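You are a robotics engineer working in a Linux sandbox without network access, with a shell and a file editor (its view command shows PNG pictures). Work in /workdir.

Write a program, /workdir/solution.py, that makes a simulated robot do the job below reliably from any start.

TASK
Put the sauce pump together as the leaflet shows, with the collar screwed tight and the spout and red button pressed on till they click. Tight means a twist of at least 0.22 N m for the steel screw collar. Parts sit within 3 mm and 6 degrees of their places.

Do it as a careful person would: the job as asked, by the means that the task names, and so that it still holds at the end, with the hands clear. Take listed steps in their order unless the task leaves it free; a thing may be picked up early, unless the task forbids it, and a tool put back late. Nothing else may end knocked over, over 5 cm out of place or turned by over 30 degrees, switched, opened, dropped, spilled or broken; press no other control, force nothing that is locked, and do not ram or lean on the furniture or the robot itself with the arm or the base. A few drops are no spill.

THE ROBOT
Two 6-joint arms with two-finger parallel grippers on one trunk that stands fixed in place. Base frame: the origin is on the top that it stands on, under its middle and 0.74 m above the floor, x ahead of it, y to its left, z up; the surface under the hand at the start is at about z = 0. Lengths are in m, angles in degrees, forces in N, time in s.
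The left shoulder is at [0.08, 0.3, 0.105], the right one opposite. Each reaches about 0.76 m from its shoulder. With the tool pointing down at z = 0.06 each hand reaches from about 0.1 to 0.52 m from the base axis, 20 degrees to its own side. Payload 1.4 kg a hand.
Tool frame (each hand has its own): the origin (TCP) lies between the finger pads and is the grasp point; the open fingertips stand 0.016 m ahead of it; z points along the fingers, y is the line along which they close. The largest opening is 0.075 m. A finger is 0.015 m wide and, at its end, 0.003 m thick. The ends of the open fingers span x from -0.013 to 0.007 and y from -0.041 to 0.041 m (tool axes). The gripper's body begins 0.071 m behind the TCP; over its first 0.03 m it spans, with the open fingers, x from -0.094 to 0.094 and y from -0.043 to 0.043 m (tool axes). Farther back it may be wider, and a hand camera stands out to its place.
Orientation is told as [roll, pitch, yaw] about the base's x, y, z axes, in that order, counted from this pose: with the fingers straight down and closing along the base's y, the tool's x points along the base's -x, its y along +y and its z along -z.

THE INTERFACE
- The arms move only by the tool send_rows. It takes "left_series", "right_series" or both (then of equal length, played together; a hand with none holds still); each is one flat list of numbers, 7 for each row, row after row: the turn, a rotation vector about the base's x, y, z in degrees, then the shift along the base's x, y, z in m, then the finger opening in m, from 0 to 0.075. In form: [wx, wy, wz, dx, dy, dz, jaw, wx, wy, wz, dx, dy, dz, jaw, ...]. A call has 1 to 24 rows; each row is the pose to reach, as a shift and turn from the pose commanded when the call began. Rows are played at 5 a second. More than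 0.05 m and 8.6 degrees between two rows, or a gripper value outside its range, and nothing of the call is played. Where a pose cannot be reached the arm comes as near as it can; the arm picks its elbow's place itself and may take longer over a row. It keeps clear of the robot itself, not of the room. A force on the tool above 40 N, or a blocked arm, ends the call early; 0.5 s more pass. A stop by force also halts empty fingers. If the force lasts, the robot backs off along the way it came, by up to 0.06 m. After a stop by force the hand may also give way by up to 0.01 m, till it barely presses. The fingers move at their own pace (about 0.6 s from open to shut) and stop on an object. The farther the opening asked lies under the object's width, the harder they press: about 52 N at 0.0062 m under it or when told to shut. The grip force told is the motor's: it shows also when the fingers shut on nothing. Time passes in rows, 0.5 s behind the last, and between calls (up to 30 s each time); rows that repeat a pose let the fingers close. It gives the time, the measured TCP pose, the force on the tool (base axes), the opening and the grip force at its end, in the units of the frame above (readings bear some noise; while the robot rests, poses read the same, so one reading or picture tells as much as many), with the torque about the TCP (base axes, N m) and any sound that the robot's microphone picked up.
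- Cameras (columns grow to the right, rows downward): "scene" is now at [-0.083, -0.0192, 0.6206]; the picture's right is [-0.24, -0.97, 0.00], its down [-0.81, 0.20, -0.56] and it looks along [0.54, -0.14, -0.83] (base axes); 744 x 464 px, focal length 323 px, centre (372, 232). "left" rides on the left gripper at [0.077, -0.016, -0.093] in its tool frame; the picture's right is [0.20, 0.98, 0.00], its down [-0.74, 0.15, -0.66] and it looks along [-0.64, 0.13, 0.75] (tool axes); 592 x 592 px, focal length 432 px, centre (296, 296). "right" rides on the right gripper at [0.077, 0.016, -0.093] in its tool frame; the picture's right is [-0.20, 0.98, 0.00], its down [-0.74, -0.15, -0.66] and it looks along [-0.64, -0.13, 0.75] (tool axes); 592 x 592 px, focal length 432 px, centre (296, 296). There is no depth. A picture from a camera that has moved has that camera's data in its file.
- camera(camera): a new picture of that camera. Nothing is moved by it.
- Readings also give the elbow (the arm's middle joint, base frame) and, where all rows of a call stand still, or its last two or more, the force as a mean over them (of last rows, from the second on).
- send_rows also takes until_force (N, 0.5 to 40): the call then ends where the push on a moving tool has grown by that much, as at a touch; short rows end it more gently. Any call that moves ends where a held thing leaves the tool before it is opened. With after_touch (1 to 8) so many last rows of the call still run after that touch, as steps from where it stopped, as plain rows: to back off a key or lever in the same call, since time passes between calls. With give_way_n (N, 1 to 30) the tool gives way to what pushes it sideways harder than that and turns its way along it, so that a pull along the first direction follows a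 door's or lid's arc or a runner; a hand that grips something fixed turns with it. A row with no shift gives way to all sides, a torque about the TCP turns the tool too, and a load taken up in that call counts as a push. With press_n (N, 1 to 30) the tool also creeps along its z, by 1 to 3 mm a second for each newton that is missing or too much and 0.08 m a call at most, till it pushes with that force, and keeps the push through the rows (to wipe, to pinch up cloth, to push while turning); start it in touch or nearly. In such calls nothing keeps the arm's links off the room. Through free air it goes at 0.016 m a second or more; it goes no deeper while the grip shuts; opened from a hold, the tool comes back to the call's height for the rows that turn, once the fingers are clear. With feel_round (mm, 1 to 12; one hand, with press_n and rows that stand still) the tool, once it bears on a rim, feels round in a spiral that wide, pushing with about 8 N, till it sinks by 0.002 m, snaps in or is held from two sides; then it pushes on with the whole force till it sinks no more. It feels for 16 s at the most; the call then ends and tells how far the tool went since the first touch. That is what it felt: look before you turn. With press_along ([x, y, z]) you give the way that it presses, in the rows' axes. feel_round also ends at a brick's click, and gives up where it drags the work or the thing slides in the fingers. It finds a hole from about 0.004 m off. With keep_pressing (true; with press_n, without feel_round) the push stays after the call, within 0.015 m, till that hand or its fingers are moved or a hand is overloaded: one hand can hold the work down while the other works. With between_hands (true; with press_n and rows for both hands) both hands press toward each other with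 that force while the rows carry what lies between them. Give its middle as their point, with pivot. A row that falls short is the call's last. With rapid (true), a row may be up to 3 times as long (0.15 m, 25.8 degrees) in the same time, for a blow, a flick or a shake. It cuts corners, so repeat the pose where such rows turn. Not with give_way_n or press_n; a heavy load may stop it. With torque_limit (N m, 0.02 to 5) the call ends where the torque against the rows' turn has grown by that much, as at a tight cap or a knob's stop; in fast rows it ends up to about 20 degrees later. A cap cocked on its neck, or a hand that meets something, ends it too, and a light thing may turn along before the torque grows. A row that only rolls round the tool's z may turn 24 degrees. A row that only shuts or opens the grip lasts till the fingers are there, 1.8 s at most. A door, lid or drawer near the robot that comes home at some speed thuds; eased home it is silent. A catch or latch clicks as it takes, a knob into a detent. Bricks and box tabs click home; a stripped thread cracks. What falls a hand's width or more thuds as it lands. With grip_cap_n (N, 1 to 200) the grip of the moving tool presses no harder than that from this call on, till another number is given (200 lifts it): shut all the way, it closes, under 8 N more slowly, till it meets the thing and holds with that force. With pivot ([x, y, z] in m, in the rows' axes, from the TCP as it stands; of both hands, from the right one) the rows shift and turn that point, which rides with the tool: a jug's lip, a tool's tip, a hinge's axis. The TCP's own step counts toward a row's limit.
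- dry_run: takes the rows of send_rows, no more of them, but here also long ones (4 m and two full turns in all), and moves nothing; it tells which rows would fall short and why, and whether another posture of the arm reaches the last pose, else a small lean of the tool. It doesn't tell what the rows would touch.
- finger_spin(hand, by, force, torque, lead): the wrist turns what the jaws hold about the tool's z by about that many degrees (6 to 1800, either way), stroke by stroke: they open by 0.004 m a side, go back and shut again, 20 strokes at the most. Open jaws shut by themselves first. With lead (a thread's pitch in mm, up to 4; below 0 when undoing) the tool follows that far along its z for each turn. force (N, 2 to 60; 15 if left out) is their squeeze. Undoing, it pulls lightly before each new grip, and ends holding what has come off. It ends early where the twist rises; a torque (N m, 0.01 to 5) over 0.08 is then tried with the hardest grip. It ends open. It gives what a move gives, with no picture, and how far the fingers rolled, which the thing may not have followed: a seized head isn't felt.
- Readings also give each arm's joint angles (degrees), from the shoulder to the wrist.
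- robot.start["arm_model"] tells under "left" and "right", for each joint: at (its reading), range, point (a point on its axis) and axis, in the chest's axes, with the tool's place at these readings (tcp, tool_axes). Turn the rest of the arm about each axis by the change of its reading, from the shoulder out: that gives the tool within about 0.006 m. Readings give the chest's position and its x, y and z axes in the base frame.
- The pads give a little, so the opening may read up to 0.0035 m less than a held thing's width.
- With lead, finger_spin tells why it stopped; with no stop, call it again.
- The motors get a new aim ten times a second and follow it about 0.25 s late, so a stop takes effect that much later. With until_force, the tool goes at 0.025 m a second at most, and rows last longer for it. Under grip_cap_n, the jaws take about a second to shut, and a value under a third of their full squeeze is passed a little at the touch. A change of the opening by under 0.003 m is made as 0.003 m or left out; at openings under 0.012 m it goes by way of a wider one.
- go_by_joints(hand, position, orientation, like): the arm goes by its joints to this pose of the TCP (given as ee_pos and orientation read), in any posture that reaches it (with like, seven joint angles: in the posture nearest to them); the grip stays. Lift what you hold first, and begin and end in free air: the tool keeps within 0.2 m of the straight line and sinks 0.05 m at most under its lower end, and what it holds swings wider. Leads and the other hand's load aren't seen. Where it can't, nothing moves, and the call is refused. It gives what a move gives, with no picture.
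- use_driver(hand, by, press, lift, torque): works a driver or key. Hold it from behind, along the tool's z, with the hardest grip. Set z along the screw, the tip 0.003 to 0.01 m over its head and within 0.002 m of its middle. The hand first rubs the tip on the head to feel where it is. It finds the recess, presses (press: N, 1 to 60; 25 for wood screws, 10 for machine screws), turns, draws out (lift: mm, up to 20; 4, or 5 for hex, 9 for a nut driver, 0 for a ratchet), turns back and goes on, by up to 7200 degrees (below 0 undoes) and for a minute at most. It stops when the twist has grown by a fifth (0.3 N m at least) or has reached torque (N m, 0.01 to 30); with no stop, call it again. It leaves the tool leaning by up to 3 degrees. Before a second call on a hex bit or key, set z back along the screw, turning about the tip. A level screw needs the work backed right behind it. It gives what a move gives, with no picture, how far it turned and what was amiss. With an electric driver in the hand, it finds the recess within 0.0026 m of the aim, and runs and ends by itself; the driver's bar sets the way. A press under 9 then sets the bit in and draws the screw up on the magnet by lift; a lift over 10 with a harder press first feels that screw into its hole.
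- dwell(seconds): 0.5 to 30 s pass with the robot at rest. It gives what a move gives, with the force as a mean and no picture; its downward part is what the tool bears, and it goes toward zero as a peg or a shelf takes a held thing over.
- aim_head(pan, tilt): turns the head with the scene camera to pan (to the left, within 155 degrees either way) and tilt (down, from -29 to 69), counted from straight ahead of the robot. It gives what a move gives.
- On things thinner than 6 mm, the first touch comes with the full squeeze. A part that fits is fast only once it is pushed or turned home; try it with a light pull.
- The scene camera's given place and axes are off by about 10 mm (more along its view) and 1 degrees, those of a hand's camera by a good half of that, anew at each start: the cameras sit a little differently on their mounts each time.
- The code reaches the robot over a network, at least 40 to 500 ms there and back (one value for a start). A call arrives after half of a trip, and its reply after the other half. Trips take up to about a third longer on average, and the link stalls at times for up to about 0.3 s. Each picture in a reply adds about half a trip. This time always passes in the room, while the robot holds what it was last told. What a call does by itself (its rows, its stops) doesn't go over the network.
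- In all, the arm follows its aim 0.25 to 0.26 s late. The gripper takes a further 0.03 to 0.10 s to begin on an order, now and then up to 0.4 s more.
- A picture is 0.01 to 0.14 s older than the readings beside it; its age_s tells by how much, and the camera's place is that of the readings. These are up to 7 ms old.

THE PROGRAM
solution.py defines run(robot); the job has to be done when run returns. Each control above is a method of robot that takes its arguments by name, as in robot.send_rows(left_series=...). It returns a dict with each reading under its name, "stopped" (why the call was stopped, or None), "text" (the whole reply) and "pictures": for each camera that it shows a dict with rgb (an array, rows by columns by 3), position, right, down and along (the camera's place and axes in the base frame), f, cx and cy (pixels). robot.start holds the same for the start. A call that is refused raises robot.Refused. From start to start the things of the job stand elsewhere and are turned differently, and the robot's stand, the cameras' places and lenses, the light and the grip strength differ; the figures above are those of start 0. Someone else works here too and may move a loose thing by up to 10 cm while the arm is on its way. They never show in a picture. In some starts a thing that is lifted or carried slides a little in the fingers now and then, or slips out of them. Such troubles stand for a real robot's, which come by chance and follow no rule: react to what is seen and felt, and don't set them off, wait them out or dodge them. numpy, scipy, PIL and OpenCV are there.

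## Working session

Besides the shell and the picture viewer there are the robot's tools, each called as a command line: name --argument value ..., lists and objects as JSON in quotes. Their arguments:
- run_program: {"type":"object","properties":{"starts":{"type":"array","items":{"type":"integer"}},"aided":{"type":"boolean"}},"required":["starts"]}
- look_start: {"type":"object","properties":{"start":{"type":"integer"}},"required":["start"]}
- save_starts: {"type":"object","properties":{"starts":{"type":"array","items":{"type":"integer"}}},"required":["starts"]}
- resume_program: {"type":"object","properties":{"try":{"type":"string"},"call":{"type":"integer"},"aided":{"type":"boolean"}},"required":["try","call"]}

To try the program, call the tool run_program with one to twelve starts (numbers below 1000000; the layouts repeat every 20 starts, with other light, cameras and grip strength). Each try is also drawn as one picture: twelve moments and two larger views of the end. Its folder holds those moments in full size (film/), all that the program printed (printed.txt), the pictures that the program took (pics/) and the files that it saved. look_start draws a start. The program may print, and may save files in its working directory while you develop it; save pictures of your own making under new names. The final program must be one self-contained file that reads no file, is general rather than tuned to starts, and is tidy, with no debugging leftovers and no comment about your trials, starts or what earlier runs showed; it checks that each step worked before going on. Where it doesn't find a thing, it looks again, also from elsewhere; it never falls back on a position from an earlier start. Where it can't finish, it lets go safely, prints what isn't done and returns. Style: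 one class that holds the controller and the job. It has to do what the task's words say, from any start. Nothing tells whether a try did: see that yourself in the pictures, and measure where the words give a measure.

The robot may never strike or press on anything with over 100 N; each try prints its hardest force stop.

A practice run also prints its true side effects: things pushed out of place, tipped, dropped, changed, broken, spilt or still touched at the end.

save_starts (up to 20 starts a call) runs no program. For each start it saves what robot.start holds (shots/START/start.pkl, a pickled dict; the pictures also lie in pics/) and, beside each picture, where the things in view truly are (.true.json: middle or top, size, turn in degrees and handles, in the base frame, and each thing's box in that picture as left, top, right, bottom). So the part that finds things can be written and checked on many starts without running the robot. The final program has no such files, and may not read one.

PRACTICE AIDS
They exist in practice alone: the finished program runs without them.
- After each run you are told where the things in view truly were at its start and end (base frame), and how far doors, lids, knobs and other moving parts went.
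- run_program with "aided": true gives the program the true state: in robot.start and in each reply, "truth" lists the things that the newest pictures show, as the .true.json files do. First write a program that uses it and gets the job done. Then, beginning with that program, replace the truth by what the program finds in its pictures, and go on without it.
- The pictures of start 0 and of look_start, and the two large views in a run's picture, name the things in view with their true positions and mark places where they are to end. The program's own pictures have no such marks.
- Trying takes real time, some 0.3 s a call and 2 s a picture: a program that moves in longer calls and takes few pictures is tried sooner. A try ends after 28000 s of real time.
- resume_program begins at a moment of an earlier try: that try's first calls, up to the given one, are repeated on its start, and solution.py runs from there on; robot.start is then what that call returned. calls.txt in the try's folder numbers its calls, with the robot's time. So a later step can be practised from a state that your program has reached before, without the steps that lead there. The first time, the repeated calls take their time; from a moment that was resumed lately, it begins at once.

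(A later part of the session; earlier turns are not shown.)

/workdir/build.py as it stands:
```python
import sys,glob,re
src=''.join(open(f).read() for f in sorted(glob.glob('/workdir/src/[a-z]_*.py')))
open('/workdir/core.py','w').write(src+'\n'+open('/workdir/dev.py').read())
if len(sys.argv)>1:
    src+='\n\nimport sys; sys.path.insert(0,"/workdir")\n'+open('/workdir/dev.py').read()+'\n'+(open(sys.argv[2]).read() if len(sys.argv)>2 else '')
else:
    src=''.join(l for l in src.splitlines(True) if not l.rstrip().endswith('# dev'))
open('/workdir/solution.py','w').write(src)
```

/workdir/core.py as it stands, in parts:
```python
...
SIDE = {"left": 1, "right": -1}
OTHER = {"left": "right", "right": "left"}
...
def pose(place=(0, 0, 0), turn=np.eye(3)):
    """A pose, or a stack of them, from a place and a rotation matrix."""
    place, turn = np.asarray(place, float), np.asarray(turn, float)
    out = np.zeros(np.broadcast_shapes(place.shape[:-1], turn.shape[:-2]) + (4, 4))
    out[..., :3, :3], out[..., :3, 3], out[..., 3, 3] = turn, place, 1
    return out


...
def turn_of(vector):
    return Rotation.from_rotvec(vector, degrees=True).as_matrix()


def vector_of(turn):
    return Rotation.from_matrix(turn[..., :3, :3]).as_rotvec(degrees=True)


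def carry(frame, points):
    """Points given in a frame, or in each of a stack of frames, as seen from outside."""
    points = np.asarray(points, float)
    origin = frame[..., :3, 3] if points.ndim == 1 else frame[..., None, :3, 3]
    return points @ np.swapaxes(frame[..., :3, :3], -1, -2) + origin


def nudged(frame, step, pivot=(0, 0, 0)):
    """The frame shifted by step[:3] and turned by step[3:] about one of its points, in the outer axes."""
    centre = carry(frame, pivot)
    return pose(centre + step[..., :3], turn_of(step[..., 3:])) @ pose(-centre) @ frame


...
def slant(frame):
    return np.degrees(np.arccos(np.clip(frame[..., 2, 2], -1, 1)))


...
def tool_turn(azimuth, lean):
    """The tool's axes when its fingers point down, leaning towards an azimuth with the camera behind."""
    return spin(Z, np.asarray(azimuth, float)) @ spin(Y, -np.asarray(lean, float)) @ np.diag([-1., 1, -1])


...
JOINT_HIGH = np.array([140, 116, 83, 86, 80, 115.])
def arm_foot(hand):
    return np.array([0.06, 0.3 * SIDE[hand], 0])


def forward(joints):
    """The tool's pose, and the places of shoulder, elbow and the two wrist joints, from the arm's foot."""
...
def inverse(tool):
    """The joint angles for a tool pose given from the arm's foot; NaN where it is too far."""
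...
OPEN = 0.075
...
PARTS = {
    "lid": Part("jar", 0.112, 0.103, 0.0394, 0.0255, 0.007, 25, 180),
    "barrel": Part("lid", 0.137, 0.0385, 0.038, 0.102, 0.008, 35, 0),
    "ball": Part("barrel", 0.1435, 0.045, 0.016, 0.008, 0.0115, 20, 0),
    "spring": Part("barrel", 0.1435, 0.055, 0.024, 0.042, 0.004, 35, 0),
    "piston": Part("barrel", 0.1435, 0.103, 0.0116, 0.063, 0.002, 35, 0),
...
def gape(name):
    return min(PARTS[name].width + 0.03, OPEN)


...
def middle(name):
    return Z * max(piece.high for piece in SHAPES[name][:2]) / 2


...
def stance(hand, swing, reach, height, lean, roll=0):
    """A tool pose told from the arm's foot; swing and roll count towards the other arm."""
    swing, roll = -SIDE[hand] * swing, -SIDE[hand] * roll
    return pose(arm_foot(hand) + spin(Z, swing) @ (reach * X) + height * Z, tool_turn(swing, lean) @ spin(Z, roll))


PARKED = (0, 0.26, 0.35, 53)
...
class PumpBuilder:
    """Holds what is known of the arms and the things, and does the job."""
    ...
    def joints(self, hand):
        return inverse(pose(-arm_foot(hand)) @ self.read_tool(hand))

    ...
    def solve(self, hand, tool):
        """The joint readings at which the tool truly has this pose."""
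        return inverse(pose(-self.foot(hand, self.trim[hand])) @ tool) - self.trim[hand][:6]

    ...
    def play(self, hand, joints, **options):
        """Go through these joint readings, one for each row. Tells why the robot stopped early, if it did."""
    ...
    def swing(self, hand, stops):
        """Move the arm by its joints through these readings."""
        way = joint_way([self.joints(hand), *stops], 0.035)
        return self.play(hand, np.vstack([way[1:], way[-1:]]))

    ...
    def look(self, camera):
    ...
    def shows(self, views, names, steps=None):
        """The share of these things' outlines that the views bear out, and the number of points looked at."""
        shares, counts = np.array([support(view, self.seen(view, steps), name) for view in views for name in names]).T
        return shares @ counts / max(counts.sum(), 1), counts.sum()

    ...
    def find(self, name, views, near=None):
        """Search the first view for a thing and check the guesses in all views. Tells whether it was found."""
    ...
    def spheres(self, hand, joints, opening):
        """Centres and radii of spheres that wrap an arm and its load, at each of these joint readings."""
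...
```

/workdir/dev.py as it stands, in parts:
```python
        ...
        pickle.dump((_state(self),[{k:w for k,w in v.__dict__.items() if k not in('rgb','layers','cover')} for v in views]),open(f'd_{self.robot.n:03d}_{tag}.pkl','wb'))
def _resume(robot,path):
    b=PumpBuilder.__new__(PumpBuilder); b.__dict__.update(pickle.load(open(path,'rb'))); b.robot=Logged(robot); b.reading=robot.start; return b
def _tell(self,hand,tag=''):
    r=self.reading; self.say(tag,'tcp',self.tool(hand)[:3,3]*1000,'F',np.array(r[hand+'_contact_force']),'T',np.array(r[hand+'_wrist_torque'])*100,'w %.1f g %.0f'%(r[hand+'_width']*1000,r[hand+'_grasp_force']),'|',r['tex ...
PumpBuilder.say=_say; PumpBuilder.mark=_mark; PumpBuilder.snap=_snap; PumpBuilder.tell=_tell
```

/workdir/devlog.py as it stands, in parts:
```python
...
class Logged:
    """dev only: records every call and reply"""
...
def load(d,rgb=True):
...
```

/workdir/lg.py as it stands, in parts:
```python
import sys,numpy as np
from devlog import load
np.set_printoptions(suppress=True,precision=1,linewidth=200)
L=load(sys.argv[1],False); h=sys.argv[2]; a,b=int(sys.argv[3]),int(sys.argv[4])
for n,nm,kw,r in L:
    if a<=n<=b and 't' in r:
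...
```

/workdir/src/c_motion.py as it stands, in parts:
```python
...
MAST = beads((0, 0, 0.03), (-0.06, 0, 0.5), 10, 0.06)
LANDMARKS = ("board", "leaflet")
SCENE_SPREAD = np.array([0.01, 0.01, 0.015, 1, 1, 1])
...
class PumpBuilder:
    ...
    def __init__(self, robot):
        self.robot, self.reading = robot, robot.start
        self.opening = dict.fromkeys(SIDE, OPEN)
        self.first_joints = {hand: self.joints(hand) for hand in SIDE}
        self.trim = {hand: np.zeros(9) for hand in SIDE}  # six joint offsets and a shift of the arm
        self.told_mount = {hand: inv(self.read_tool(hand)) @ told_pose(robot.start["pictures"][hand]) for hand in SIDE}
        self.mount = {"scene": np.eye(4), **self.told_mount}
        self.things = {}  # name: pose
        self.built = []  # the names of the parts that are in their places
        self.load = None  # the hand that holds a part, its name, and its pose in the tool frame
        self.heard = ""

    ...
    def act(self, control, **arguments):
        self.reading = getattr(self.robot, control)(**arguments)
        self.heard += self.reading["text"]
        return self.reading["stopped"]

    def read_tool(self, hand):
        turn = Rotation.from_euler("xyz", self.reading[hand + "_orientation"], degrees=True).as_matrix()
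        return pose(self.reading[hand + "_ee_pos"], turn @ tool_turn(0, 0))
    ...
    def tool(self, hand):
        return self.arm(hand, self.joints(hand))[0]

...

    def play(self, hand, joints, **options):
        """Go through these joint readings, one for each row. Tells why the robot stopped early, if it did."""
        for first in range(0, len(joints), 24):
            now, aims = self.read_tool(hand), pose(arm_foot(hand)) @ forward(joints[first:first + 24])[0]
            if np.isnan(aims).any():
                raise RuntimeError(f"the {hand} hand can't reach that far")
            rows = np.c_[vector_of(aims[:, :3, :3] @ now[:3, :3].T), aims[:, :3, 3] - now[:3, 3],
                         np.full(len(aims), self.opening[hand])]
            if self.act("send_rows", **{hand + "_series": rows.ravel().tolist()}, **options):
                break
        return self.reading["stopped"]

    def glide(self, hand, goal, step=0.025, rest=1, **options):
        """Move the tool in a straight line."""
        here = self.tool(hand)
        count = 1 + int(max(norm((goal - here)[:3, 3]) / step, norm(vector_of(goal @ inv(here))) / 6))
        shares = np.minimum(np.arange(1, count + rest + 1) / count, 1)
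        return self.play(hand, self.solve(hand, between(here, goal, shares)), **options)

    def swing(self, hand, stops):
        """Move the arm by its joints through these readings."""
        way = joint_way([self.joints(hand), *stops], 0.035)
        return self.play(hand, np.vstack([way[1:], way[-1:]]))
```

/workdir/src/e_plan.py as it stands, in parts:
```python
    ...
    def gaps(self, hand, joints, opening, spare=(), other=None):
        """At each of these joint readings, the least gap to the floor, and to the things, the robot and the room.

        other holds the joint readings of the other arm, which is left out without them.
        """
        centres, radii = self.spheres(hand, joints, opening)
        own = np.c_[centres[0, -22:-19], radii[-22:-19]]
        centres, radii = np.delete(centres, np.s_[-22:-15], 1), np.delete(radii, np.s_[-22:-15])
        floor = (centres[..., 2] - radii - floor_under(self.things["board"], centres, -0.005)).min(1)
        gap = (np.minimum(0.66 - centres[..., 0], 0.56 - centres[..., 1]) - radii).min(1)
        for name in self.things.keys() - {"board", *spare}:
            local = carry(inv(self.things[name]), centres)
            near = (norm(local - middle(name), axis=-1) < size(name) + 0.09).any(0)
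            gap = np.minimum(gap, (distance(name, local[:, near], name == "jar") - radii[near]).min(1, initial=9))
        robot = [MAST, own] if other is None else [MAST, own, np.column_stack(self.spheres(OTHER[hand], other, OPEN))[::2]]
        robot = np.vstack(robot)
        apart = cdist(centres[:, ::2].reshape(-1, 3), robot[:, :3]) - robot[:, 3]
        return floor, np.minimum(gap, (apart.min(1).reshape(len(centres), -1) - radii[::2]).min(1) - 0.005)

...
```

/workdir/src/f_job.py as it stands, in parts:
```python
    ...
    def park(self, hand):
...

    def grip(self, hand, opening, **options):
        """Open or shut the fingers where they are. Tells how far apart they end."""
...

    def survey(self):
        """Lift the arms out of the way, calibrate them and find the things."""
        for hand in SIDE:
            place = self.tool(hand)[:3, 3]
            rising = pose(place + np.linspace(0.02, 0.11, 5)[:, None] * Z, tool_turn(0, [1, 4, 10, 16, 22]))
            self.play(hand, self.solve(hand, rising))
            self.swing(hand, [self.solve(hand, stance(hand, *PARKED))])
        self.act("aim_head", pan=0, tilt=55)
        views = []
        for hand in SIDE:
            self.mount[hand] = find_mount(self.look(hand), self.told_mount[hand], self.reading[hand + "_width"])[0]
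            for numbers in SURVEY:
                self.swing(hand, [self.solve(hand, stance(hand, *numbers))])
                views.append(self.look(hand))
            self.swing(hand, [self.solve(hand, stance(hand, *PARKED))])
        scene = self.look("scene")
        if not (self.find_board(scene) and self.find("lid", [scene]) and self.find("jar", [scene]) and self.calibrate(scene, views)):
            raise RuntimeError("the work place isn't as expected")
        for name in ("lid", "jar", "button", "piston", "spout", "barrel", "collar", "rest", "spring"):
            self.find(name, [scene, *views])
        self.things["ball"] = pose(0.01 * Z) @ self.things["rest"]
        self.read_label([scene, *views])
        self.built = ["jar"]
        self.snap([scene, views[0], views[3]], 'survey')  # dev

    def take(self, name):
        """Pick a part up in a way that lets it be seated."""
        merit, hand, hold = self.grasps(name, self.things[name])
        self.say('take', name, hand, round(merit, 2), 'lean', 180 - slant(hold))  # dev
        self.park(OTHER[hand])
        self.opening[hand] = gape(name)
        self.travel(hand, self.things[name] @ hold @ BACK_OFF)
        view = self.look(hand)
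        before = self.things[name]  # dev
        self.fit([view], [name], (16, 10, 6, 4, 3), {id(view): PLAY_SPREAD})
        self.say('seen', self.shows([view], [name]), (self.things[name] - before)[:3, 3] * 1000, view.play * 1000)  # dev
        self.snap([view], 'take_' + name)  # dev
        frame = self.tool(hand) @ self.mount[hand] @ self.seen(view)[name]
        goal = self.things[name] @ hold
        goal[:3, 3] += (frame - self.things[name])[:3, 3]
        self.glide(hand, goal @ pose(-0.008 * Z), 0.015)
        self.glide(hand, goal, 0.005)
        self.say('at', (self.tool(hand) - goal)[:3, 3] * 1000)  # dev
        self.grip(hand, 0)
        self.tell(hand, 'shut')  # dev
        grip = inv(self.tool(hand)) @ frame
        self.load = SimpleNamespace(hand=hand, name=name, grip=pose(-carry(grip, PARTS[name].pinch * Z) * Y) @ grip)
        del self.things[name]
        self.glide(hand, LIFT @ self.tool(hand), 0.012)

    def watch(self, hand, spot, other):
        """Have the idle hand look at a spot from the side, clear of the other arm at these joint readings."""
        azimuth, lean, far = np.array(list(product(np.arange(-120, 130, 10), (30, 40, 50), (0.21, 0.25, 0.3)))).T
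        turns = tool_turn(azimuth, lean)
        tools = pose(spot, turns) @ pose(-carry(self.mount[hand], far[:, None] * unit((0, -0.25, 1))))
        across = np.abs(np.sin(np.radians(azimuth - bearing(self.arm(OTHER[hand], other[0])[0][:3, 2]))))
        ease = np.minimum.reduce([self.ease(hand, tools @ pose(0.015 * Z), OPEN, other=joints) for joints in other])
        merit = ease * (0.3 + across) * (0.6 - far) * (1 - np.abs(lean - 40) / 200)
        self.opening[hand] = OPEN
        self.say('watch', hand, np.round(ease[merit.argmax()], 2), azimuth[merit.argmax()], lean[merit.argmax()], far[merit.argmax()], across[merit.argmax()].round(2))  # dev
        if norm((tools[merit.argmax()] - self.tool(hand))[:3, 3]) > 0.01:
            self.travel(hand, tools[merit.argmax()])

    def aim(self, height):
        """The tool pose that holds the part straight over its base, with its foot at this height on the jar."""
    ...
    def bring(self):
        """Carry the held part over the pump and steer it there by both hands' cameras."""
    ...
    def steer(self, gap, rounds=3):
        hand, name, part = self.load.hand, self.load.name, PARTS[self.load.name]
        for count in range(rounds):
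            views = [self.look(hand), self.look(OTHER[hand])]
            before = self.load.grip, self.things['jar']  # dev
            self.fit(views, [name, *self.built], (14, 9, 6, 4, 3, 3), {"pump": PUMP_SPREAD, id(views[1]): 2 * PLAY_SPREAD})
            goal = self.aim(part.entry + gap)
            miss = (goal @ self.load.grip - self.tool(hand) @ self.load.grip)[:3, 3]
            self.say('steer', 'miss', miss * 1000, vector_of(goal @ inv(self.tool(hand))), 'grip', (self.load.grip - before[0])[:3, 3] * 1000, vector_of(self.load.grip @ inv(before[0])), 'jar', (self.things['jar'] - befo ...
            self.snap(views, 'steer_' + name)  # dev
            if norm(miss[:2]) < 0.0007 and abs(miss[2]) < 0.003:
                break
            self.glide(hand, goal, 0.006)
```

View /workdir/v/m.png

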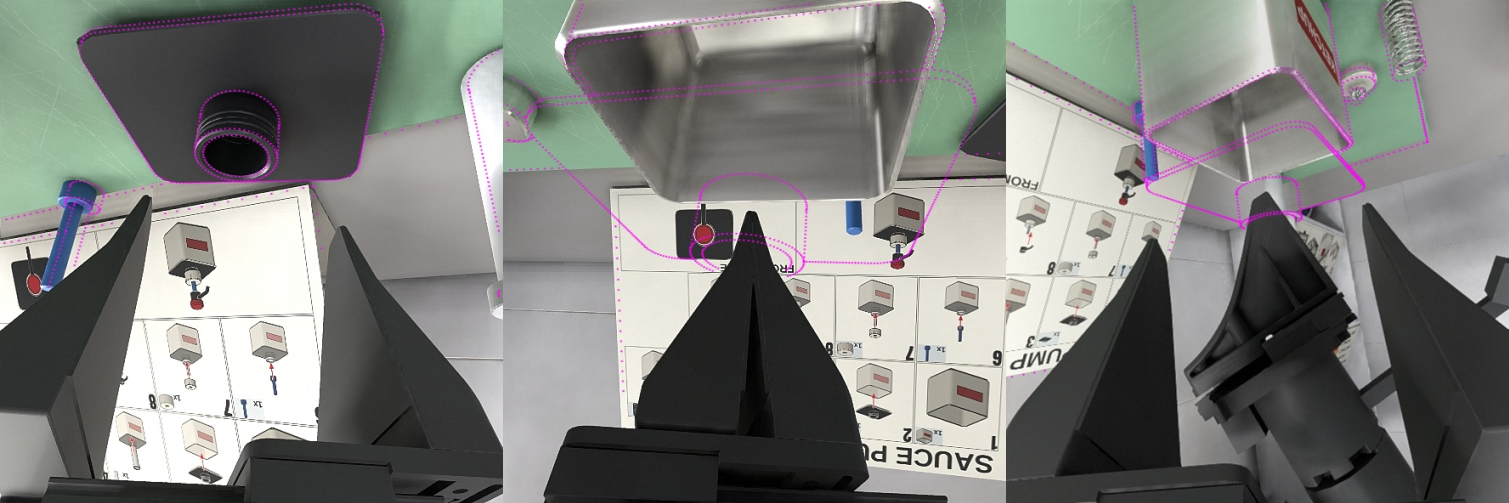

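```bash
cd /workdir && python3 - <<'E'
s=open('src/c_motion.py').read()
s=s.replace('''        self.heard += self.reading["text"]
''','''        self.heard += self.reading["text"]
        if self.load and self.reading[self.load.hand + "_width"] < 0.6 * self.load.width:
            hand, name, self.load = self.load.hand, self.load.name, None
            raise RuntimeError(f"the {name} slipped out of the {hand} hand")
''')
open('src/c_motion.py','w').write(s)
s=open('src/f_job.py').read()
s=s.replace("SimpleNamespace(hand=hand, name=name, grip","SimpleNamespace(hand=hand, name=name, width=self.reading[hand + '_width'], grip")
open('src/f_job.py','w').write(s)
E
cat > exp/lib.py <<'E'
def take(b,name):
    for k in range(3):
        near=carry(b.things[name],middle(name))
        try: return b.take(name)
        except RuntimeError as e:
            b.say('TROUBLE',e)
            for h in SIDE: b.park(h)
            b.find(name,[b.look('scene')],near)
def let_go(b,height=None):
    hand,name=b.load.hand,b.load.name
    F=b.tool(hand)@b.load.grip; b.load=None
    b.grip(hand,gape(name)); F[2,3]=b.things['jar'][2,3]+(height or PARTS[name].seat)
    b.things[name]=F; b.built.append(name)
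    b.glide(hand,pose(0.025*Z)@b.tool(hand)@pose(-0.03*Z),0.012)
def truth(b,*names):
    for t in b.robot.truth or []:
        if t['name'].split()[-1] in names: b.say('TRUE',t['name'].split()[-1],t['centre'],'yaw',t['yaw'],'tilt',t['tilt'],t['foot_top_z'])
E
cat > mk.sh <<'E'
cat /workdir/exp/lib.py - > /workdir/exp/cur.py && cd /workdir && python3 build.py dev exp/cur.py
E
sh mk.sh <<'E'
def run(robot):
    b=_resume(robot,'/workdir/runs/007_start10/st_survey.pkl')
    take(b,'lid'); b.mark('took')
    b.bring(); b.mark('lid_over'); truth(b,'lid','jar')
    h=b.load.hand
    b.glide(h,b.aim(PARTS['lid'].entry+0.002),0.003); b.tell(h,'near')
    b.act('send_rows',**{h+'_series':[0,0,0,0,0,0,0]*10},press_n=6,press_along=[0,0,-1],feel_round=4); b.tell(h,'feel')
    b.say(b.tool(h)@b.load.grip[:,3]*1000)
    let_go(b); V=[b.look(h),b.look(OTHER[h])]; b.snap(V,'after'); truth(b,'lid','jar'); b.mark('lid_on')
E
```

```text
(no output)
```

resume_program --try "007_start10" --call 22 --aided true

```text
start 10: the program ran to its end; ended at 85 s after 31 calls; force stops 0; side effects: none; picture: runs/008_start10/film.png
truly, at the start (base frame, m): steel pump jar middle [0.31, -0.01, 0.068], turned -90.0 degrees; black pump lid middle [0.424, 0.192, 0.029], turned -107.0 degrees; white pump barrel middle [0.448, 0.306, 0.065], turned 61.0 degrees; steel valve ball middle [0.265, 0.14, 0.03], turned -90.0 degrees; steel spring middle [0.214, 0.07, 0.04], turned 158.0 degrees; blue piston middle [0.455, 0.041, 0.052], turned 158.0 degrees; steel screw collar middle [0.375, -0.233, 0.025], turned 19.0 degrees; black pump spout middle [0.319, -0.377, 0.029], turned -26.0 degrees; red push button middle [0.224, -0.137, 0.02], turned -34.0 degrees; ball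 rest middle [0.265, 0.14, 0.018], turned -90.0 degrees; green prep board middle [0.34, -0.01, 0.006], turned -90.0 degrees; sauce pump leaflet middle [0.61, -0.01, 0.133], turned -90.0 degrees
truly, at the end (base frame, m): steel pump jar middle [0.311, -0.01, 0.068], turned -90.0 degrees; black pump lid middle [0.312, -0.009, 0.133], turned -90.0 degrees; white pump barrel middle [0.448, 0.306, 0.065], turned 61.0 degrees; steel valve ball middle [0.265, 0.14, 0.03], turned -90.0 degrees; steel spring middle [0.214, 0.07, 0.04], turned 158.0 degrees; blue piston middle [0.455, 0.041, 0.052], turned 158.0 degrees; steel screw collar middle [0.375, -0.233, 0.025], turned 19.0 degrees; black pump spout middle [0.319, -0.377, 0.029], turned -26.0 degrees; red push button middle [0.224, -0.137, 0.02], turned -34.0 degrees; green prep board middle [0.34, -0.01, 0.006], turned -90.0 degrees; ball rest middle [0.265, 0.14, 0.018], turned -90.0 degrees; sauce pump leaflet middle [0.61, -0.01, 0.133], turned -90.0 degrees
```

```bash
cd /workdir && sed -i 's/^def _tell(self,hand,tag=..):/def _tell(self,hand,tag=""):/; s/r\[.text.\]\[:400\].replace(.\\n., .)/" ".join(l for l in r["text"].split("\\n") if not l.startswith(("left","right","t:","chest","head")))[:260]/' dev.py && python3 - <<'E'
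s=open('/workdir/dev.py').read()
import re
a=s.index("def _tell"); b=s.index("PumpBuilder.say=")
s=s[:a]+'''def _tell(self,hand,tag=''):
    r=self.reading; rest=' '.join(dict.fromkeys(l for l in r['text'].split('\\n') if not l.startswith(('left_','right_','t:','chest','head','left joints','right joints'))))
    self.say(tag,'tcp',self.tool(hand)[:3,3]*1000,'F',np.array(r.get(hand+'_mean force',r[hand+'_contact_force'])),'T',np.array(r[hand+'_wrist_torque'])*100,'w %.1f g %.0f'%(r[hand+'_width']*1000,r[hand+'_grasp_force']),'|',rest[:300])
'''+s[b:]
s=s.replace("np.set_printoptions(suppress=True,precision=1,linewidth=200)","np.set_printoptions(suppress=True,precision=1,linewidth=200,legacy='1.25')")
open('/workdir/dev.py','w').write(s)
s=open('/workdir/src/f_job.py').read()
s=s.replace("180 - slant(hold))  # dev","round(180 - slant(hold)))  # dev").replace("self.say('seen', self.shows([view], [name]), (self.things[name] - before)[:3, 3] * 1000, view.play * 1000)","self.say('seen', round(self.shows([view], [name])[0], 2), (self.things[name] - before)[:3, 3] * 1000, view.play * [1000, 1000, 1000, 1, 1, 1])")
open('/workdir/src/f_job.py','w').write(s)
E
cut -c1-220 runs/008_start10/dev.txt; python3 lg.py runs/008_start10 left 24 27 400; ls runs/008_start10/*.jpg
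```

```text
[0 29s] take lid left 0.98 lean 24.99999999997459
[2 32s] seen (np.float64(0.823782426359436), np.float64(437.0)) [-1.8 -3.4  0. ] [   0.     0.     2.6 -432.2   68.7    2.1]
[4 35s] at [ 0.4 -0.7  0.2]
[5 36s] shut tcp [421.7 192.3  40.1] F [0.3 0.1 0.9] T [8. 1. 1.] w 38.1 g 50 | t: 36.3 left_ee_pos: [0.4224, 0.1926, 0.0421] left_orientation: [-1.0, -25.8, -35.5] left_contact_force: [0.3, 0.1, 0.9] left_mean force: [0
[6 38s] TROUBLE the lid slipped out of the left hand
[8 41s] find lid (73, 0.86)
[8 41s] take lid left 0.98 lean 24.99999999997459
[10 45s] seen (np.float64(0.846812495261539), np.float64(437.0)) [-1.3 -3.7  0. ] [   0.     0.     2.5 -423.8   23.8    2. ]
[12 48s] at [-1.3  0.6 -1.1]
[13 49s] shut tcp [416.2 195.8  40.2] F [ 0.5 -0.3  1.1] T [ 3. -1. -1.] w 38.5 g 50 | t: 49.2 left_ee_pos: [0.4169, 0.196, 0.0422] left_orientation: [-1.2, -25.5, -37.4] left_contact_force: [0.5, -0.3, 1.1] left_mean fo
[14 51s] MARK took
[15 54s] watch right 1.0 70.0 40.0 0.25 1.0
[18 58s] steer miss [ -2.6  -1.2 -16.2] [-1.2  0.2 -0.3] grip [-0.4 -0.3 -0.5] [-0.2  0.  -0.1] jar [-0.8 -2.4  1.6] [79.2 72.5 77.1 77.3]
[21 60s] steer miss [-0.3 -1.7  4.4] [-1.3 -0.6 -1.8] grip [ 0.1 -0.  -0. ] [0.  0.1 0. ] jar [-0.2 -0.6  1.2] [79.1 71.6 59.5 42.5]
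[24 61s] steer miss [-0.   0.9 -1.4] [0.6 0.3 1.3] grip [-0.   0.  -0.1] [-0.1 -0.  -0. ] jar [-0.9 -0.  -0.9] [80.  82.5 76.7 64. ]
[25 63s] MARK lid_over
[25 63s] TRUE jar [0.31, -0.01, 0.068] yaw -90.0 tilt 0 [0.012, 0.124]
[25 63s] TRUE lid [0.31, -0.01, 0.151] yaw -91.0 tilt 1 [0.133, 0.169]
[26 64s] near tcp [305.2  -7.8 160.6] F [ 0.5 -1.1 -0.3] T [ 3.  0. -2.] w 38.5 g 50 | t: 64.2 left_ee_pos: [0.3062, -0.0089, 0.1622] left_orientation: [-2.8, -25.4, -18.2] left_contact_force: [0.5, -1.1, -0.3] left_wris
[27 82s] feel tcp [310.6  -8.  147.5] F [-3.7  0.3  8.5] T [ 45. -18.  -3.] w 38.5 g 50 | t: 81.9 left_ee_pos: [0.3116, -0.009, 0.1491] left_orientation: [-2.8, -25.7, -17.5] left_contact_force: [-3.7, 0.3, 8.5] left_mea
[27 82s] [ 315.1  -10.3  117.4 1000. ]
[31 85s] TRUE jar [0.311, -0.01, 0.068] yaw -90.0 tilt 0 [0.012, 0.124]
[31 85s] TRUE lid [0.312, -0.009, 0.133] yaw -90.0 tilt 0 [0.116, 0.15]
[31 85s] MARK lid_on
25 send {'left_series': 2} t62.8 [305.9  -8.8 167.8] F [ 0.7  0.4 -1.7] T [ 3. -1. -1.] w38.5 g50  left joints allow a turn about the tool's z of: [30.0, -80.0]
26 send {'left_series': 4} t64.2 [306.2  -8.9 162.2] F [ 0.5 -1.1 -0.3] T [ 3.  0. -2.] w38.5 g50  left joints allow a turn about the tool's z of: [20.0, -80.0]
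27 send {'left_series': 10, 'press_n': 6, 'press_along': [0, 0, -1], 'feel_round': 4} t81.9 [311.6  -9.  149.1] F [-3.7  0.3  8.5] T [ 45. -18.  -3.] w38.5 g50  left hand out of reach, approached as far as the arm can: row 10 (row 10: the arm would meet the robot's body; short by 0.0 m and 0.0 degrees) left joints allow a turn about the tool's z of: [0.0, -80.0] the left tool went since the first touch: [0.0035, -0.0003, 0.0004]
runs/008_start10/d_002_take_lid.jpg
runs/008_start10/d_010_take_lid.jpg
runs/008_start10/d_018_steer_lid.jpg
runs/008_start10/d_021_steer_lid.jpg
runs/008_start10/d_024_steer_lid.jpg
runs/008_start10/d_031_after.jpg
```

```bash
cd /workdir && cat > t_servo.py <<'E'
from core import *; from devlog import load; import sys
def rt(r,h): return pose(r[h+'_ee_pos'],Rotation.from_euler('xyz',r[h+'_orientation'],degrees=True).as_matrix()@tool_turn(0,0))
def q(T,h): return inverse(pose(-arm_foot(h))@T)
def table(d,h):
    L=load(d,False); C=rt(L[0][3],h); M=C; out=[]
    for n,nm,kw,r in L[1:]:
        if 't' not in r: continue
        s=kw.get(h+'_series')
        if s:
            R=np.reshape(s,(-1,7)); Cs=pose(C[:3,3]+R[:,3:6],turn_of(R[:,:3])@C[:3,:3]); qs=q(np.concatenate([C[None],Cs]),h); C=Cs[-1]
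            if 'now the measured' in r['text'] or 'press_n' in kw: C=rt(r,h); out.append((n,None,None,None)); continue
            dq=np.diff(qs,axis=0); last=dq[np.abs(dq).max(1)>1e-3][-1:].sum(0)
            out.append((n,q(rt(r,h),h)-qs[-1],last,(rt(r,h)-C)[:3,3]*1000))
        elif out and nm!='camera': out.append((-n,q(rt(r,h),h)-q(C,h),np.zeros(6),(rt(r,h)-C)[:3,3]*1000))
    return out
if __name__=='__main__':
  np.set_printoptions(precision=2,floatmode='fixed',sign=' ')
  for n,e,l,p in table(sys.argv[1],sys.argv[2]):
    print(n,*(() if e is None else (e,''.join('+' if v>.03 else '-' if v<-.03 else '0' for v in l),p)))
E
python3 build.py; python3 t_servo.py runs/007_start10 left
```

```text
1 [ 0.27  0.42 -0.36  0.54 -0.21  0.25] --+-+0 [-0.50  1.20 -1.00]
2 [ 0.44  0.33 -0.49  0.55 -0.65  0.26] 0-+-++ [-0.30  0.30 -0.10]
-3 [ 0.59  0.37 -0.50  0.53 -0.77  0.35] 000000 [-0.10  0.70 -0.10]
-4 [ 0.55  0.37 -0.50  0.53 -0.74  0.33] 000000 [-0.10  0.60 -0.10]
-5 [ 0.55  0.35 -0.46  0.51 -0.74  0.33] 000000 [-0.10  0.60 -0.20]
7 [ 0.21 -0.17 -0.26 -0.08  0.05  0.10] -+++00 [ 0.81  0.78  2.00]
9 [ 0.29 -0.22  0.02  0.20 -0.10  0.49] -++--- [ 0.28  1.79  0.40]
11 [-0.03 -0.41  0.59 -0.08 -0.33 -0.17] ++--++ [-2.22  0.79 -1.10]
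13 [ 0.03  0.13  0.25  0.30 -0.04  0.23] +----- [-0.42  0.19 -2.90]
-15 [ 0.03  0.13  0.25  0.30 -0.04  0.23] 000000 [-0.42  0.19 -2.90]
-17 [ 0.03  0.14  0.21  0.33 -0.04  0.23] 000000 [-0.42  0.19 -2.80]
-19 [ 0.06  0.14  0.21  0.33 -0.07  0.26] 000000 [-0.42  0.29 -2.80]
-21 [ 0.03  0.06  0.31  0.21 -0.04  0.23] 000000 [-0.42  0.19 -2.70]
23 [-0.07 -0.10 -0.38  0.20  0.46 -0.47] -++--+ [ 0.92  0.37  2.32]
25 [ 0.11 -0.14 -0.31  0.36  0.02  0.05] -++-+- [ 0.55  0.70  2.08]
26 [ 0.29 -0.14 -0.39  0.42 -0.46  0.44] -++-+- [ 0.94  0.71  2.58]
27 [ 0.03 -0.14 -0.31  0.15  0.02 -0.01] 000000 [ 1.24 -0.09  2.28]
28
29 [-0.06 -0.64  0.81 -0.78 -0.24  0.22] -+-++- [-0.90 -0.44  0.61]
-30 [-0.07 -0.61  0.76 -0.75 -0.24  0.21] 000000 [-0.90 -0.54  0.71]
33 [ 0.06  0.21  0.18 -0.04 -0.03  0.13] +-+--- [ 0.12  0.49 -2.33]
36 [ 0.13  0.36 -0.17  0.33 -0.20 -0.18] --+-++ [ 0.00  0.38 -1.88]
39 [ 0.35  0.24 -0.20  0.29 -0.29 -0.04] 0-+-+- [ 1.06  1.20 -0.97]
```

View /workdir/runs/008_start10/d_021_steer_lid.jpg

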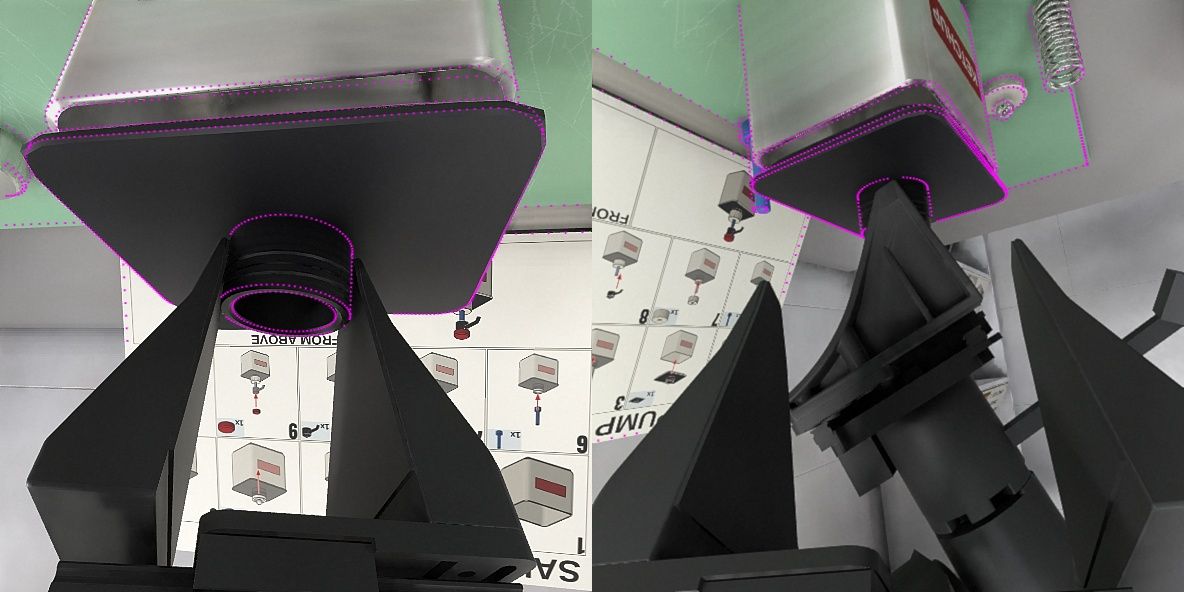

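```bash
cd /workdir && sh mk.sh <<'E'
def run(robot):
    b=PumpBuilder(Logged(robot)); rng=np.random.default_rng(1)
    for hand in SIDE:
        place = b.tool(hand)[:3, 3]
        b.play(hand, b.solve(hand, pose(place + np.linspace(0.02, 0.11, 5)[:, None] * Z, tool_turn(0, [1, 4, 10, 16, 22]))))
        T=stance(hand,35,0.36,0.23,35)
        b.swing(hand,[b.solve(hand,T)])
        for k in range(24):
            b.glide(hand,nudged(T,rng.normal(size=6)*[.004,.004,.004,1,1,1]*(1 if k<14 else .3)),0.005,rest=1+k%2)
        b.swing(hand,[b.solve(hand,stance(hand,*PARKED))])
E
```

```text
(no output)
```

run_program --starts '[14,2]' --aided true

```text
start 14: the program ran to its end; ended at 68 s after 54 calls; force stops 0; side effects: none; picture: runs/009_start14/film.png
truly, at the start (base frame, m): steel pump jar middle [0.223, -0.048, 0.068], turned -89.0 degrees; black pump lid middle [0.345, 0.122, 0.029], turned -89.0 degrees; white pump barrel middle [0.287, 0.227, 0.065], turned -168.0 degrees; steel valve ball middle [0.225, 0.104, 0.03], turned -89.0 degrees; steel spring middle [0.22, 0.164, 0.04], turned 73.0 degrees; blue piston middle [0.329, -0.241, 0.052], turned -111.0 degrees; steel screw collar middle [0.381, -0.312, 0.025], turned -135.0 degrees; black pump spout middle [0.185, -0.338, 0.029], turned -130.0 degrees; red push button middle [0.191, -0.152, 0.02], turned -68.0 degrees; ball rest middle [0.225, 0.104, 0.018], turned -89.0 degrees; green prep board middle [0.304, -0.045, 0.006], turned -89.0 degrees; sauce pump leaflet middle [0.559, 0.024, 0.133], turned -89.0 degrees
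truly, at the end (base frame, m): steel pump jar middle [0.223, -0.048, 0.068], turned -89.0 degrees; black pump lid middle [0.345, 0.122, 0.029], turned -89.0 degrees; white pump barrel middle [0.287, 0.227, 0.065], turned -168.0 degrees; steel valve ball middle [0.225, 0.104, 0.03], turned -89.0 degrees; steel spring middle [0.22, 0.164, 0.04], turned 73.0 degrees; blue piston middle [0.329, -0.241, 0.052], turned -111.0 degrees; steel screw collar middle [0.381, -0.312, 0.025], turned -135.0 degrees; black pump spout middle [0.185, -0.338, 0.029], turned -130.0 degrees; red push button middle [0.191, -0.152, 0.02], turned -68.0 degrees; ball rest middle [0.225, 0.104, 0.018], turned -89.0 degrees; green prep board middle [0.304, -0.045, 0.006], turned -89.0 degrees

start 2: the program ran to its end; ended at 90 s after 54 calls; force stops 0; side effects: none; picture: runs/009_start2/film.png
truly, at the start (base frame, m): steel pump jar middle [0.284, 0.116, 0.068], turned -153.0 degrees; black pump lid middle [0.415, 0.298, 0.029], turned 88.0 degrees; white pump barrel middle [0.323, 0.252, 0.065], turned -106.0 degrees; steel valve ball middle [0.267, 0.256, 0.03], turned -90.0 degrees; steel spring middle [0.426, 0.459, 0.04], turned 127.0 degrees; blue piston middle [0.427, 0.097, 0.052], turned -20.0 degrees; steel screw collar middle [0.371, -0.197, 0.025], turned 61.0 degrees; black pump spout middle [0.286, -0.16, 0.029], turned 165.0 degrees; red push button middle [0.467, -0.18, 0.02], turned -108.0 degrees; ball rest middle [0.267, 0.256, 0.018], turned -90.0 degrees; green prep board middle [0.342, 0.106, 0.006], turned -90.0 degrees; sauce pump leaflet middle [0.608, 0.101, 0.133], turned -94.0 degrees
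truly, at the end (base frame, m): steel pump jar middle [0.284, 0.116, 0.068], turned -153.0 degrees; black pump lid middle [0.415, 0.298, 0.029], turned 88.0 degrees; white pump barrel middle [0.323, 0.252, 0.065], turned -106.0 degrees; steel valve ball middle [0.267, 0.256, 0.03], turned -90.0 degrees; steel spring middle [0.426, 0.459, 0.04], turned 127.0 degrees; blue piston middle [0.427, 0.097, 0.052], turned -20.0 degrees; steel screw collar middle [0.371, -0.197, 0.025], turned 61.0 degrees; black pump spout middle [0.286, -0.16, 0.029], turned 165.0 degrees; red push button middle [0.467, -0.18, 0.02], turned -108.0 degrees; ball rest middle [0.267, 0.256, 0.018], turned -90.0 degrees; green prep board middle [0.342, 0.106, 0.006], turned -90.0 degrees; sauce pump leaflet middle [0.608, 0.101, 0.133], turned -94.0 degrees
```

```bash
cd /workdir && cat > t_x.py <<'E'
from t_servo import *
np.set_printoptions(precision=2,floatmode='fixed',sign=' ')
for d in ('runs/009_start14','runs/009_start2'):
  for h in SIDE:
    T=[t for t in table(d,h) if t[0]>0][2:26]
    E=np.array([t[1] for t in T]); D=np.array([t[2] for t in T]); S=np.sign(D)
    f=[];sd=[];c=[]
    for j in range(6):
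        m=np.abs(D[:,j])>0.05
        A=np.c_[-S[m,j],np.ones(m.sum())]; x=np.linalg.lstsq(A,E[m,j],rcond=None)[0]; f.append(x[0]); c.append(x[1]); sd.append(np.std(E[m,j]-A@x))
    print(d[-7:],h,'f',np.array(f),'c',np.array(c),'sd',np.array(sd))
    if h=='left':
        for j in (1,2,3): print('  ',' '.join('%+.1f:%+.2f'%(a,b) for a,b in zip(D[:,j],E[:,j])))
E
python3 t_x.py
```

```text
start14 left f [ 0.13  0.20  0.24  0.17  0.21  0.16] c [-0.01  0.15 -0.07  0.01  0.00 -0.02] sd [ 0.11  0.17  0.21  0.18  0.17  0.16]
   +0.2:+0.24 -0.4:+0.46 -0.0:+0.12 +1.0:-0.23 -0.6:+0.29 +1.1:-0.25 -1.7:+0.51 +0.1:+0.18 +0.1:+0.11 +0.1:+0.02 -0.4:+0.52 +0.8:-0.05 -0.3:+0.11 -0.2:+0.23 +0.4:-0.02 +0.5:-0.15 -0.5:+0.29 -0.3:+0.36 +0.4:+0.10 -0.3:+0.17 +1.2:-0.48 -1.0:+0.46 -0.7:+0.47 +0.7:-0.16
   -0.2:-0.28 +0.5:-0.41 +0.4:-0.45 -1.3:+0.31 +0.7:-0.12 -1.3:+0.49 +2.0:-0.27 -0.3:+0.10 -0.3:+0.24 -0.2:-0.22 +1.1:-0.39 -1.1:+0.18 -0.5:+0.52 -0.0:+0.07 -0.1:+0.04 -0.4:+0.16 +1.0:-0.39 -0.3:-0.02 -0.3:+0.03 +0.6:+0.01 -1.1:+0.53 +1.1:-0.45 +0.6:-0.34 -0.7:+0.28
   +0.4:+0.12 +0.1:+0.04 -0.2:+0.35 +0.9:-0.16 -0.5:+0.10 +0.6:-0.47 -1.4:+0.17 +0.6:+0.05 +0.3:-0.26 -0.4:+0.43 -0.6:+0.26 +1.8:-0.29 +0.5:-0.53 -0.7:+0.00 +0.2:+0.06 +0.2:-0.15 -0.6:+0.17 +0.4:-0.02 -0.2:+0.21 -0.5:-0.17 +1.2:-0.37 -0.6:+0.24 -0.5:+0.25 +0.4:-0.09
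start14 right f [ 0.11  0.29  0.29  0.25  0.22  0.30] c [ 0.05 10.81 -1.66  9.66 -0.08 -0.03] sd [ 0.22  0.19  0.22  0.22  0.36  0.28]
_start2 left f [ 0.13  0.24  0.16  0.17  0.18  0.14] c [ 0.02 -0.05  0.09 -0.05  0.08  0.02] sd [ 0.09  0.20  0.20  0.23  0.15  0.10]
   -0.2:+0.40 -0.4:+0.01 +0.3:-0.35 +1.0:-0.12 -0.9:+0.21 +1.1:-0.32 -1.7:+0.55 +0.0:+0.25 +0.1:+0.12 +0.2:-0.08 -0.3:+0.18 +1.0:-0.28 -0.3:+0.42 -0.4:+0.27 +0.5:-0.44 +0.9:-0.52 -0.6:-0.03 -0.4:+0.03 +0.4:-0.25 -0.3:-0.01 +1.0:-0.34 -1.3:+0.25 -0.4:-0.09 +1.0:-0.60
   +0.0:-0.16 +0.2:+0.24 +0.1:+0.13 -1.3:+0.13 +1.0:-0.08 -1.3:+0.27 +2.2:-0.51 -0.3:-0.04 -0.4:+0.31 -0.3:+0.10 +1.0:+0.02 -1.2:+0.14 -0.2:-0.06 +0.2:-0.03 -0.3:+0.34 -0.8:+0.63 +0.9:-0.12 -0.1:+0.21 -0.3:+0.29 +0.5:-0.19 -0.7:+0.34 +1.1:-0.09 +0.0:+0.39 -1.1:+0.65
   +0.1:+0.05 +0.6:-0.45 -0.0:-0.16 +0.9:-0.10 -0.8:+0.24 +0.5:-0.28 -1.4:+0.57 +0.4:+0.12 +0.5:-0.34 -0.3:+0.20 -0.5:+0.09 +1.8:-0.13 +0.4:+0.03 -0.9:+0.15 +0.4:-0.32 +0.8:-0.66 -0.5:-0.19 +0.2:-0.33 -0.2:-0.10 -0.5:+0.30 +0.4:-0.02 -0.5:+0.19 -0.1:-0.23 +0.8:-0.52
_start2 right f [ 0.11  0.27  0.29  0.27  0.23  0.11] c [ 0.01  0.00  0.01  0.04 -0.08 -0.02] sd [ 0.11  0.14  0.21  0.17  0.20  0.15]
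```

```bash
cd /workdir && python3 lg.py runs/009_start14 right 27 30 500 | cut -c1-600; python3 - <<'E'
from core import *; from devlog import load
import pickle
st=pickle.load(open('runs/008_start10/st_lid_over.pkl','rb')); L=load('runs/008_start10',False)
b=PumpBuilder.__new__(PumpBuilder); b.__dict__.update(st)
for n in (15,25,26,27):
    b.reading=L[n][3]
    A=b.spheres('left',b.joints('left')[None],0.038); B=b.spheres('right',b.joints('right')[None],OPEN)
    D=cdist(A[0][0],B[0][0])-A[1][:,None]-B[1]; i,j=np.unravel_index(D.argmin(),D.shape)
    print(n,D.min(),i,j,len(A[1]),len(B[1]),A[0][0][i]*1000,B[0][0][j]*1000,'noload',np.delete(D,np.s_[251:-22],0).min(),b.joints('left'))
E
```

```text
27 send {'left_series': 9} t34.2 [ 394.6 -295.8  136.9] F [-0.5 -0.4 -0.3] T [ 5.  2. -1.] w75.1 g0  left joints allow a turn about the tool's z of: [120.0, -120.0]
28 send {'right_series': 5} t35.3 [ 395.1 -297.2  168.5] F [ 3.8 -0.3  0.5] T [-1.  5. -3.] w75.1 g0  right hand out of reach, approached as far as the arm can: row 2 (row 2: joint 4 at its end (1 is at the shoulder); short by 0.008 m and 1.0 degrees) right joints allow a turn about the tool's z of: [120.0, -120.0]
29 send {'right_series': 8} t37.4 [355.1 -90.  230.1] F [ 0.7  0.8 -0.3] T [ 3. -1.  1.] w75.1 g0  right joints allow a turn about the tool's z of: [120.0, -120.0]
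30 send {'right_series': 3} t38.6 [357.6 -96.9 229.7] F [0.2 1.1 0.4] T [-4. -1. -2.] w75.1 g0  right joints allow a turn about the tool's z of: [120.0, -120.0]
15 0.19431880452067385 224 21 417 273 [332.3 -49.2 291.2] [ 287.3 -242.1  362. ] noload 0.19431880452067385 [-53.2  16.9 -17.2  68.5  13.1 -32. ]
25 0.04630202232734456 89 39 417 273 [253.5 -36.8 228. ] [235.9 -79.6 227.8] noload 0.04630202232734456 [-53.   14.2 -10.3  62.7  11.6 -31.4]
26 0.04574065516998102 228 42 417 273 [260.3 -22.5 238.9] [240.1 -80.7 243.1] noload 0.04574065516998102 [-53.1  14.6  -9.7  62.3  11.8 -31.9]
27 0.04696026499701828 89 2 417 273 [259.7 -38.4 209.1] [240.1 -81.1 209.8] noload 0.04696026499701828 [-52.6  14.8  -6.9  59.1  12.1 -32. ]
```

```bash
cd /workdir && python3 - <<'E'
s=open('src/c_motion.py').read()
s=s.replace('''        return self.reading["stopped"]

    def read_tool''','''        return self.reading["stopped"] or "out of reach" in self.reading["text"]

    def read_tool''')
a=s.index("    def play("); b=s.index("    def glide(")
s=s[:a]+'''    def play(self, hand, joints, **options):
        """Go through these joint readings, one for each row. Tells whether the robot stopped early.

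        The rows count from where the tool has got to, which makes up for the arm's sag. Friction holds each joint
        back by a little, so one that turns round is given that much more.
        """
        if np.isnan(joints).any():
            raise RuntimeError(f"the {hand} hand can't reach that far")
        for first in range(0, len(joints), 24):
            aims, before = np.array(joints[first:first + 24]), self.heading[hand]
            for aim, change in zip(aims, np.diff([self.joints(hand), *aims], axis=0)):
                self.heading[hand] = np.where(np.abs(change) > 0.08, np.sign(change), self.heading[hand])
                aim += (self.heading[hand] - before) * FRICTION
            now, aims = self.read_tool(hand), pose(arm_foot(hand)) @ forward(aims)[0]
            rows = np.c_[vector_of(aims[:, :3, :3] @ now[:3, :3].T), aims[:, :3, 3] - now[:3, 3],
                         np.full(len(aims), self.opening[hand])]
            if self.act("send_rows", **{hand + "_series": rows.ravel().tolist()}, **options):
                self.heading[hand] = np.zeros(6)
                self.tell(hand, 'STOPPED')  # dev
                return True
        return False

'''+s[b:]
s=s.replace('''    def swing(self''','''    def settle(self, hand, goal, point=(0, 0, 0), within=0.0006):
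        """Bring the tool to a pose, and go on correcting till one of its points is within so much of its place."""
        for _ in range(7):
            self.glide(hand, goal, 0.006)
            miss = carry(goal - self.tool(hand), point)
            self.say('   settle', miss * 1000)  # dev
            if norm(miss * (1, 1, 0.5)) < within:
                break

    def swing(self''')
s=s.replace("        self.things = {}  #","        self.heading = dict.fromkeys(SIDE, np.zeros(6))  # the way that each joint last turned\n        self.things = {}  #")
s=s.replace("LANDMARKS = (","FRICTION = np.array([0.1, 0.18, 0.18, 0.16, 0.16, 0.12])\nLANDMARKS = (")
open('src/c_motion.py','w').write(s)
s=open('src/e_plan.py').read()
s=s.replace("""        robot = [MAST, own] if other is None else [MAST, own, np.column_stack(self.spheres(OTHER[hand], other, OPEN))[::2]]
        robot = np.vstack(robot)
""","""        robot = np.vstack([MAST, own])
        if other is not None:
            points, sizes = self.spheres(OTHER[hand], other, OPEN)
            robot = np.vstack([robot, np.c_[points, sizes + 0.05][::2]])
""")
open('src/e_plan.py','w').write(s)
s=open('src/f_job.py').read()
s=s.replace("""            self.glide(hand, goal, 0.006)
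""","""            self.settle(hand, goal, self.load.grip[:3, 3])
""")
s=s.replace("(0.21, 0.25, 0.3)","(0.24, 0.27, 0.3, 0.34)")
s=s.replace("""            self.play(hand, self.solve(hand, rising))
""","""            self.play(hand, np.minimum(self.solve(hand, rising), JOINT_HIGH - 2))
""")
open('src/f_job.py','w').write(s)
s=open('dev.py').read()
s=s.replace("b.robot=Logged(robot);","b.robot=Logged(robot); b.__dict__.setdefault('heading',dict.fromkeys(SIDE,np.zeros(6)));")
open('dev.py','w').write(s)
E
sh mk.sh <<'E'
def run(robot):
    b=_resume(robot,'/workdir/runs/008_start10/st_lid_on.pkl')
    b.things['lid']=b.things['jar']@pose(0.103*Z)
    take(b,'barrel'); b.mark('took')
    b.bring(); b.mark('barrel_over'); truth(b,'barrel','lid')
    h=b.load.hand
    for d in (0.002,-0.003,-0.008):
        b.glide(h,b.aim(PARTS['barrel'].entry+d),0.003); b.tell(h,'down %.3f'%d)
        b.say((inv(b.things['jar'])@b.tool(h)@b.load.grip)[:3,3]*1000)
    V=[b.look(h),b.look(OTHER[h])]; b.snap(V,'in'); b.mark('in')
E
```

```text
(no output)
```

resume_program --try "008_start10" --call 31 --aided true

```text
start 10: the program ran to its end; ended at 80 s after 34 calls; force stops 0; side effects: pump barrel is still touched; picture: runs/010_start10/film.png
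truly, at the start (base frame, m): steel pump jar middle [0.31, -0.01, 0.068], turned -90.0 degrees; black pump lid middle [0.424, 0.192, 0.029], turned -107.0 degrees; white pump barrel middle [0.448, 0.306, 0.065], turned 61.0 degrees; steel valve ball middle [0.265, 0.14, 0.03], turned -90.0 degrees; steel spring middle [0.214, 0.07, 0.04], turned 158.0 degrees; blue piston middle [0.455, 0.041, 0.052], turned 158.0 degrees; steel screw collar middle [0.375, -0.233, 0.025], turned 19.0 degrees; black pump spout middle [0.319, -0.377, 0.029], turned -26.0 degrees; red push button middle [0.224, -0.137, 0.02], turned -34.0 degrees; ball rest middle [0.265, 0.14, 0.018], turned -90.0 degrees; green prep board middle [0.34, -0.01, 0.006], turned -90.0 degrees; sauce pump leaflet middle [0.61, -0.01, 0.133], turned -90.0 degrees
truly, at the end (base frame, m): steel pump jar middle [0.31, -0.01, 0.068], turned -90.0 degrees; black pump lid middle [0.346, 0.312, 0.029], turned -49.0 degrees; white pump barrel middle [0.315, -0.008, 0.191], turned 11.0 degrees; steel valve ball middle [0.265, 0.14, 0.03], turned -90.0 degrees; steel spring middle [0.214, 0.07, 0.04], turned 158.0 degrees; blue piston middle [0.455, 0.041, 0.052], turned 158.0 degrees; steel screw collar middle [0.375, -0.233, 0.025], turned 19.0 degrees; black pump spout middle [0.319, -0.377, 0.029], turned -26.0 degrees; red push button middle [0.224, -0.137, 0.02], turned -34.0 degrees; green prep board middle [0.34, -0.01, 0.006], turned -90.0 degrees; ball rest middle [0.265, 0.14, 0.018], turned -90.0 degrees; sauce pump leaflet middle [0.61, -0.01, 0.133], turned -90.0 degrees
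```

```bash
cd /workdir && head -3 runs/008_start10/calls.txt | cut -c1-150; tail -4 runs/008_start10/calls.txt| cut -c1-150; python3 - <<'E'
s=open('/workdir/dev.py').read()
s=s.replace("def _resume(robot,path):","def _resume(robot,path,n):").replace("b.reading=robot.start; return b","b.reading=robot.start; b.robot.n=n; return b")
open('/workdir/dev.py','w').write(s)
E
sed -i "s/st_lid_on.pkl')/st_lid_on.pkl',53)/" exp/cur.py; python3 build.py dev exp/cur.py
```

```text
1 1.6 s send_rows
2 3.3 s send_rows
3 4.9 s send_rows
50 83.1 s send_rows
51 84.8 s send_rows
52 84.9 s camera
53 85.0 s camera
```

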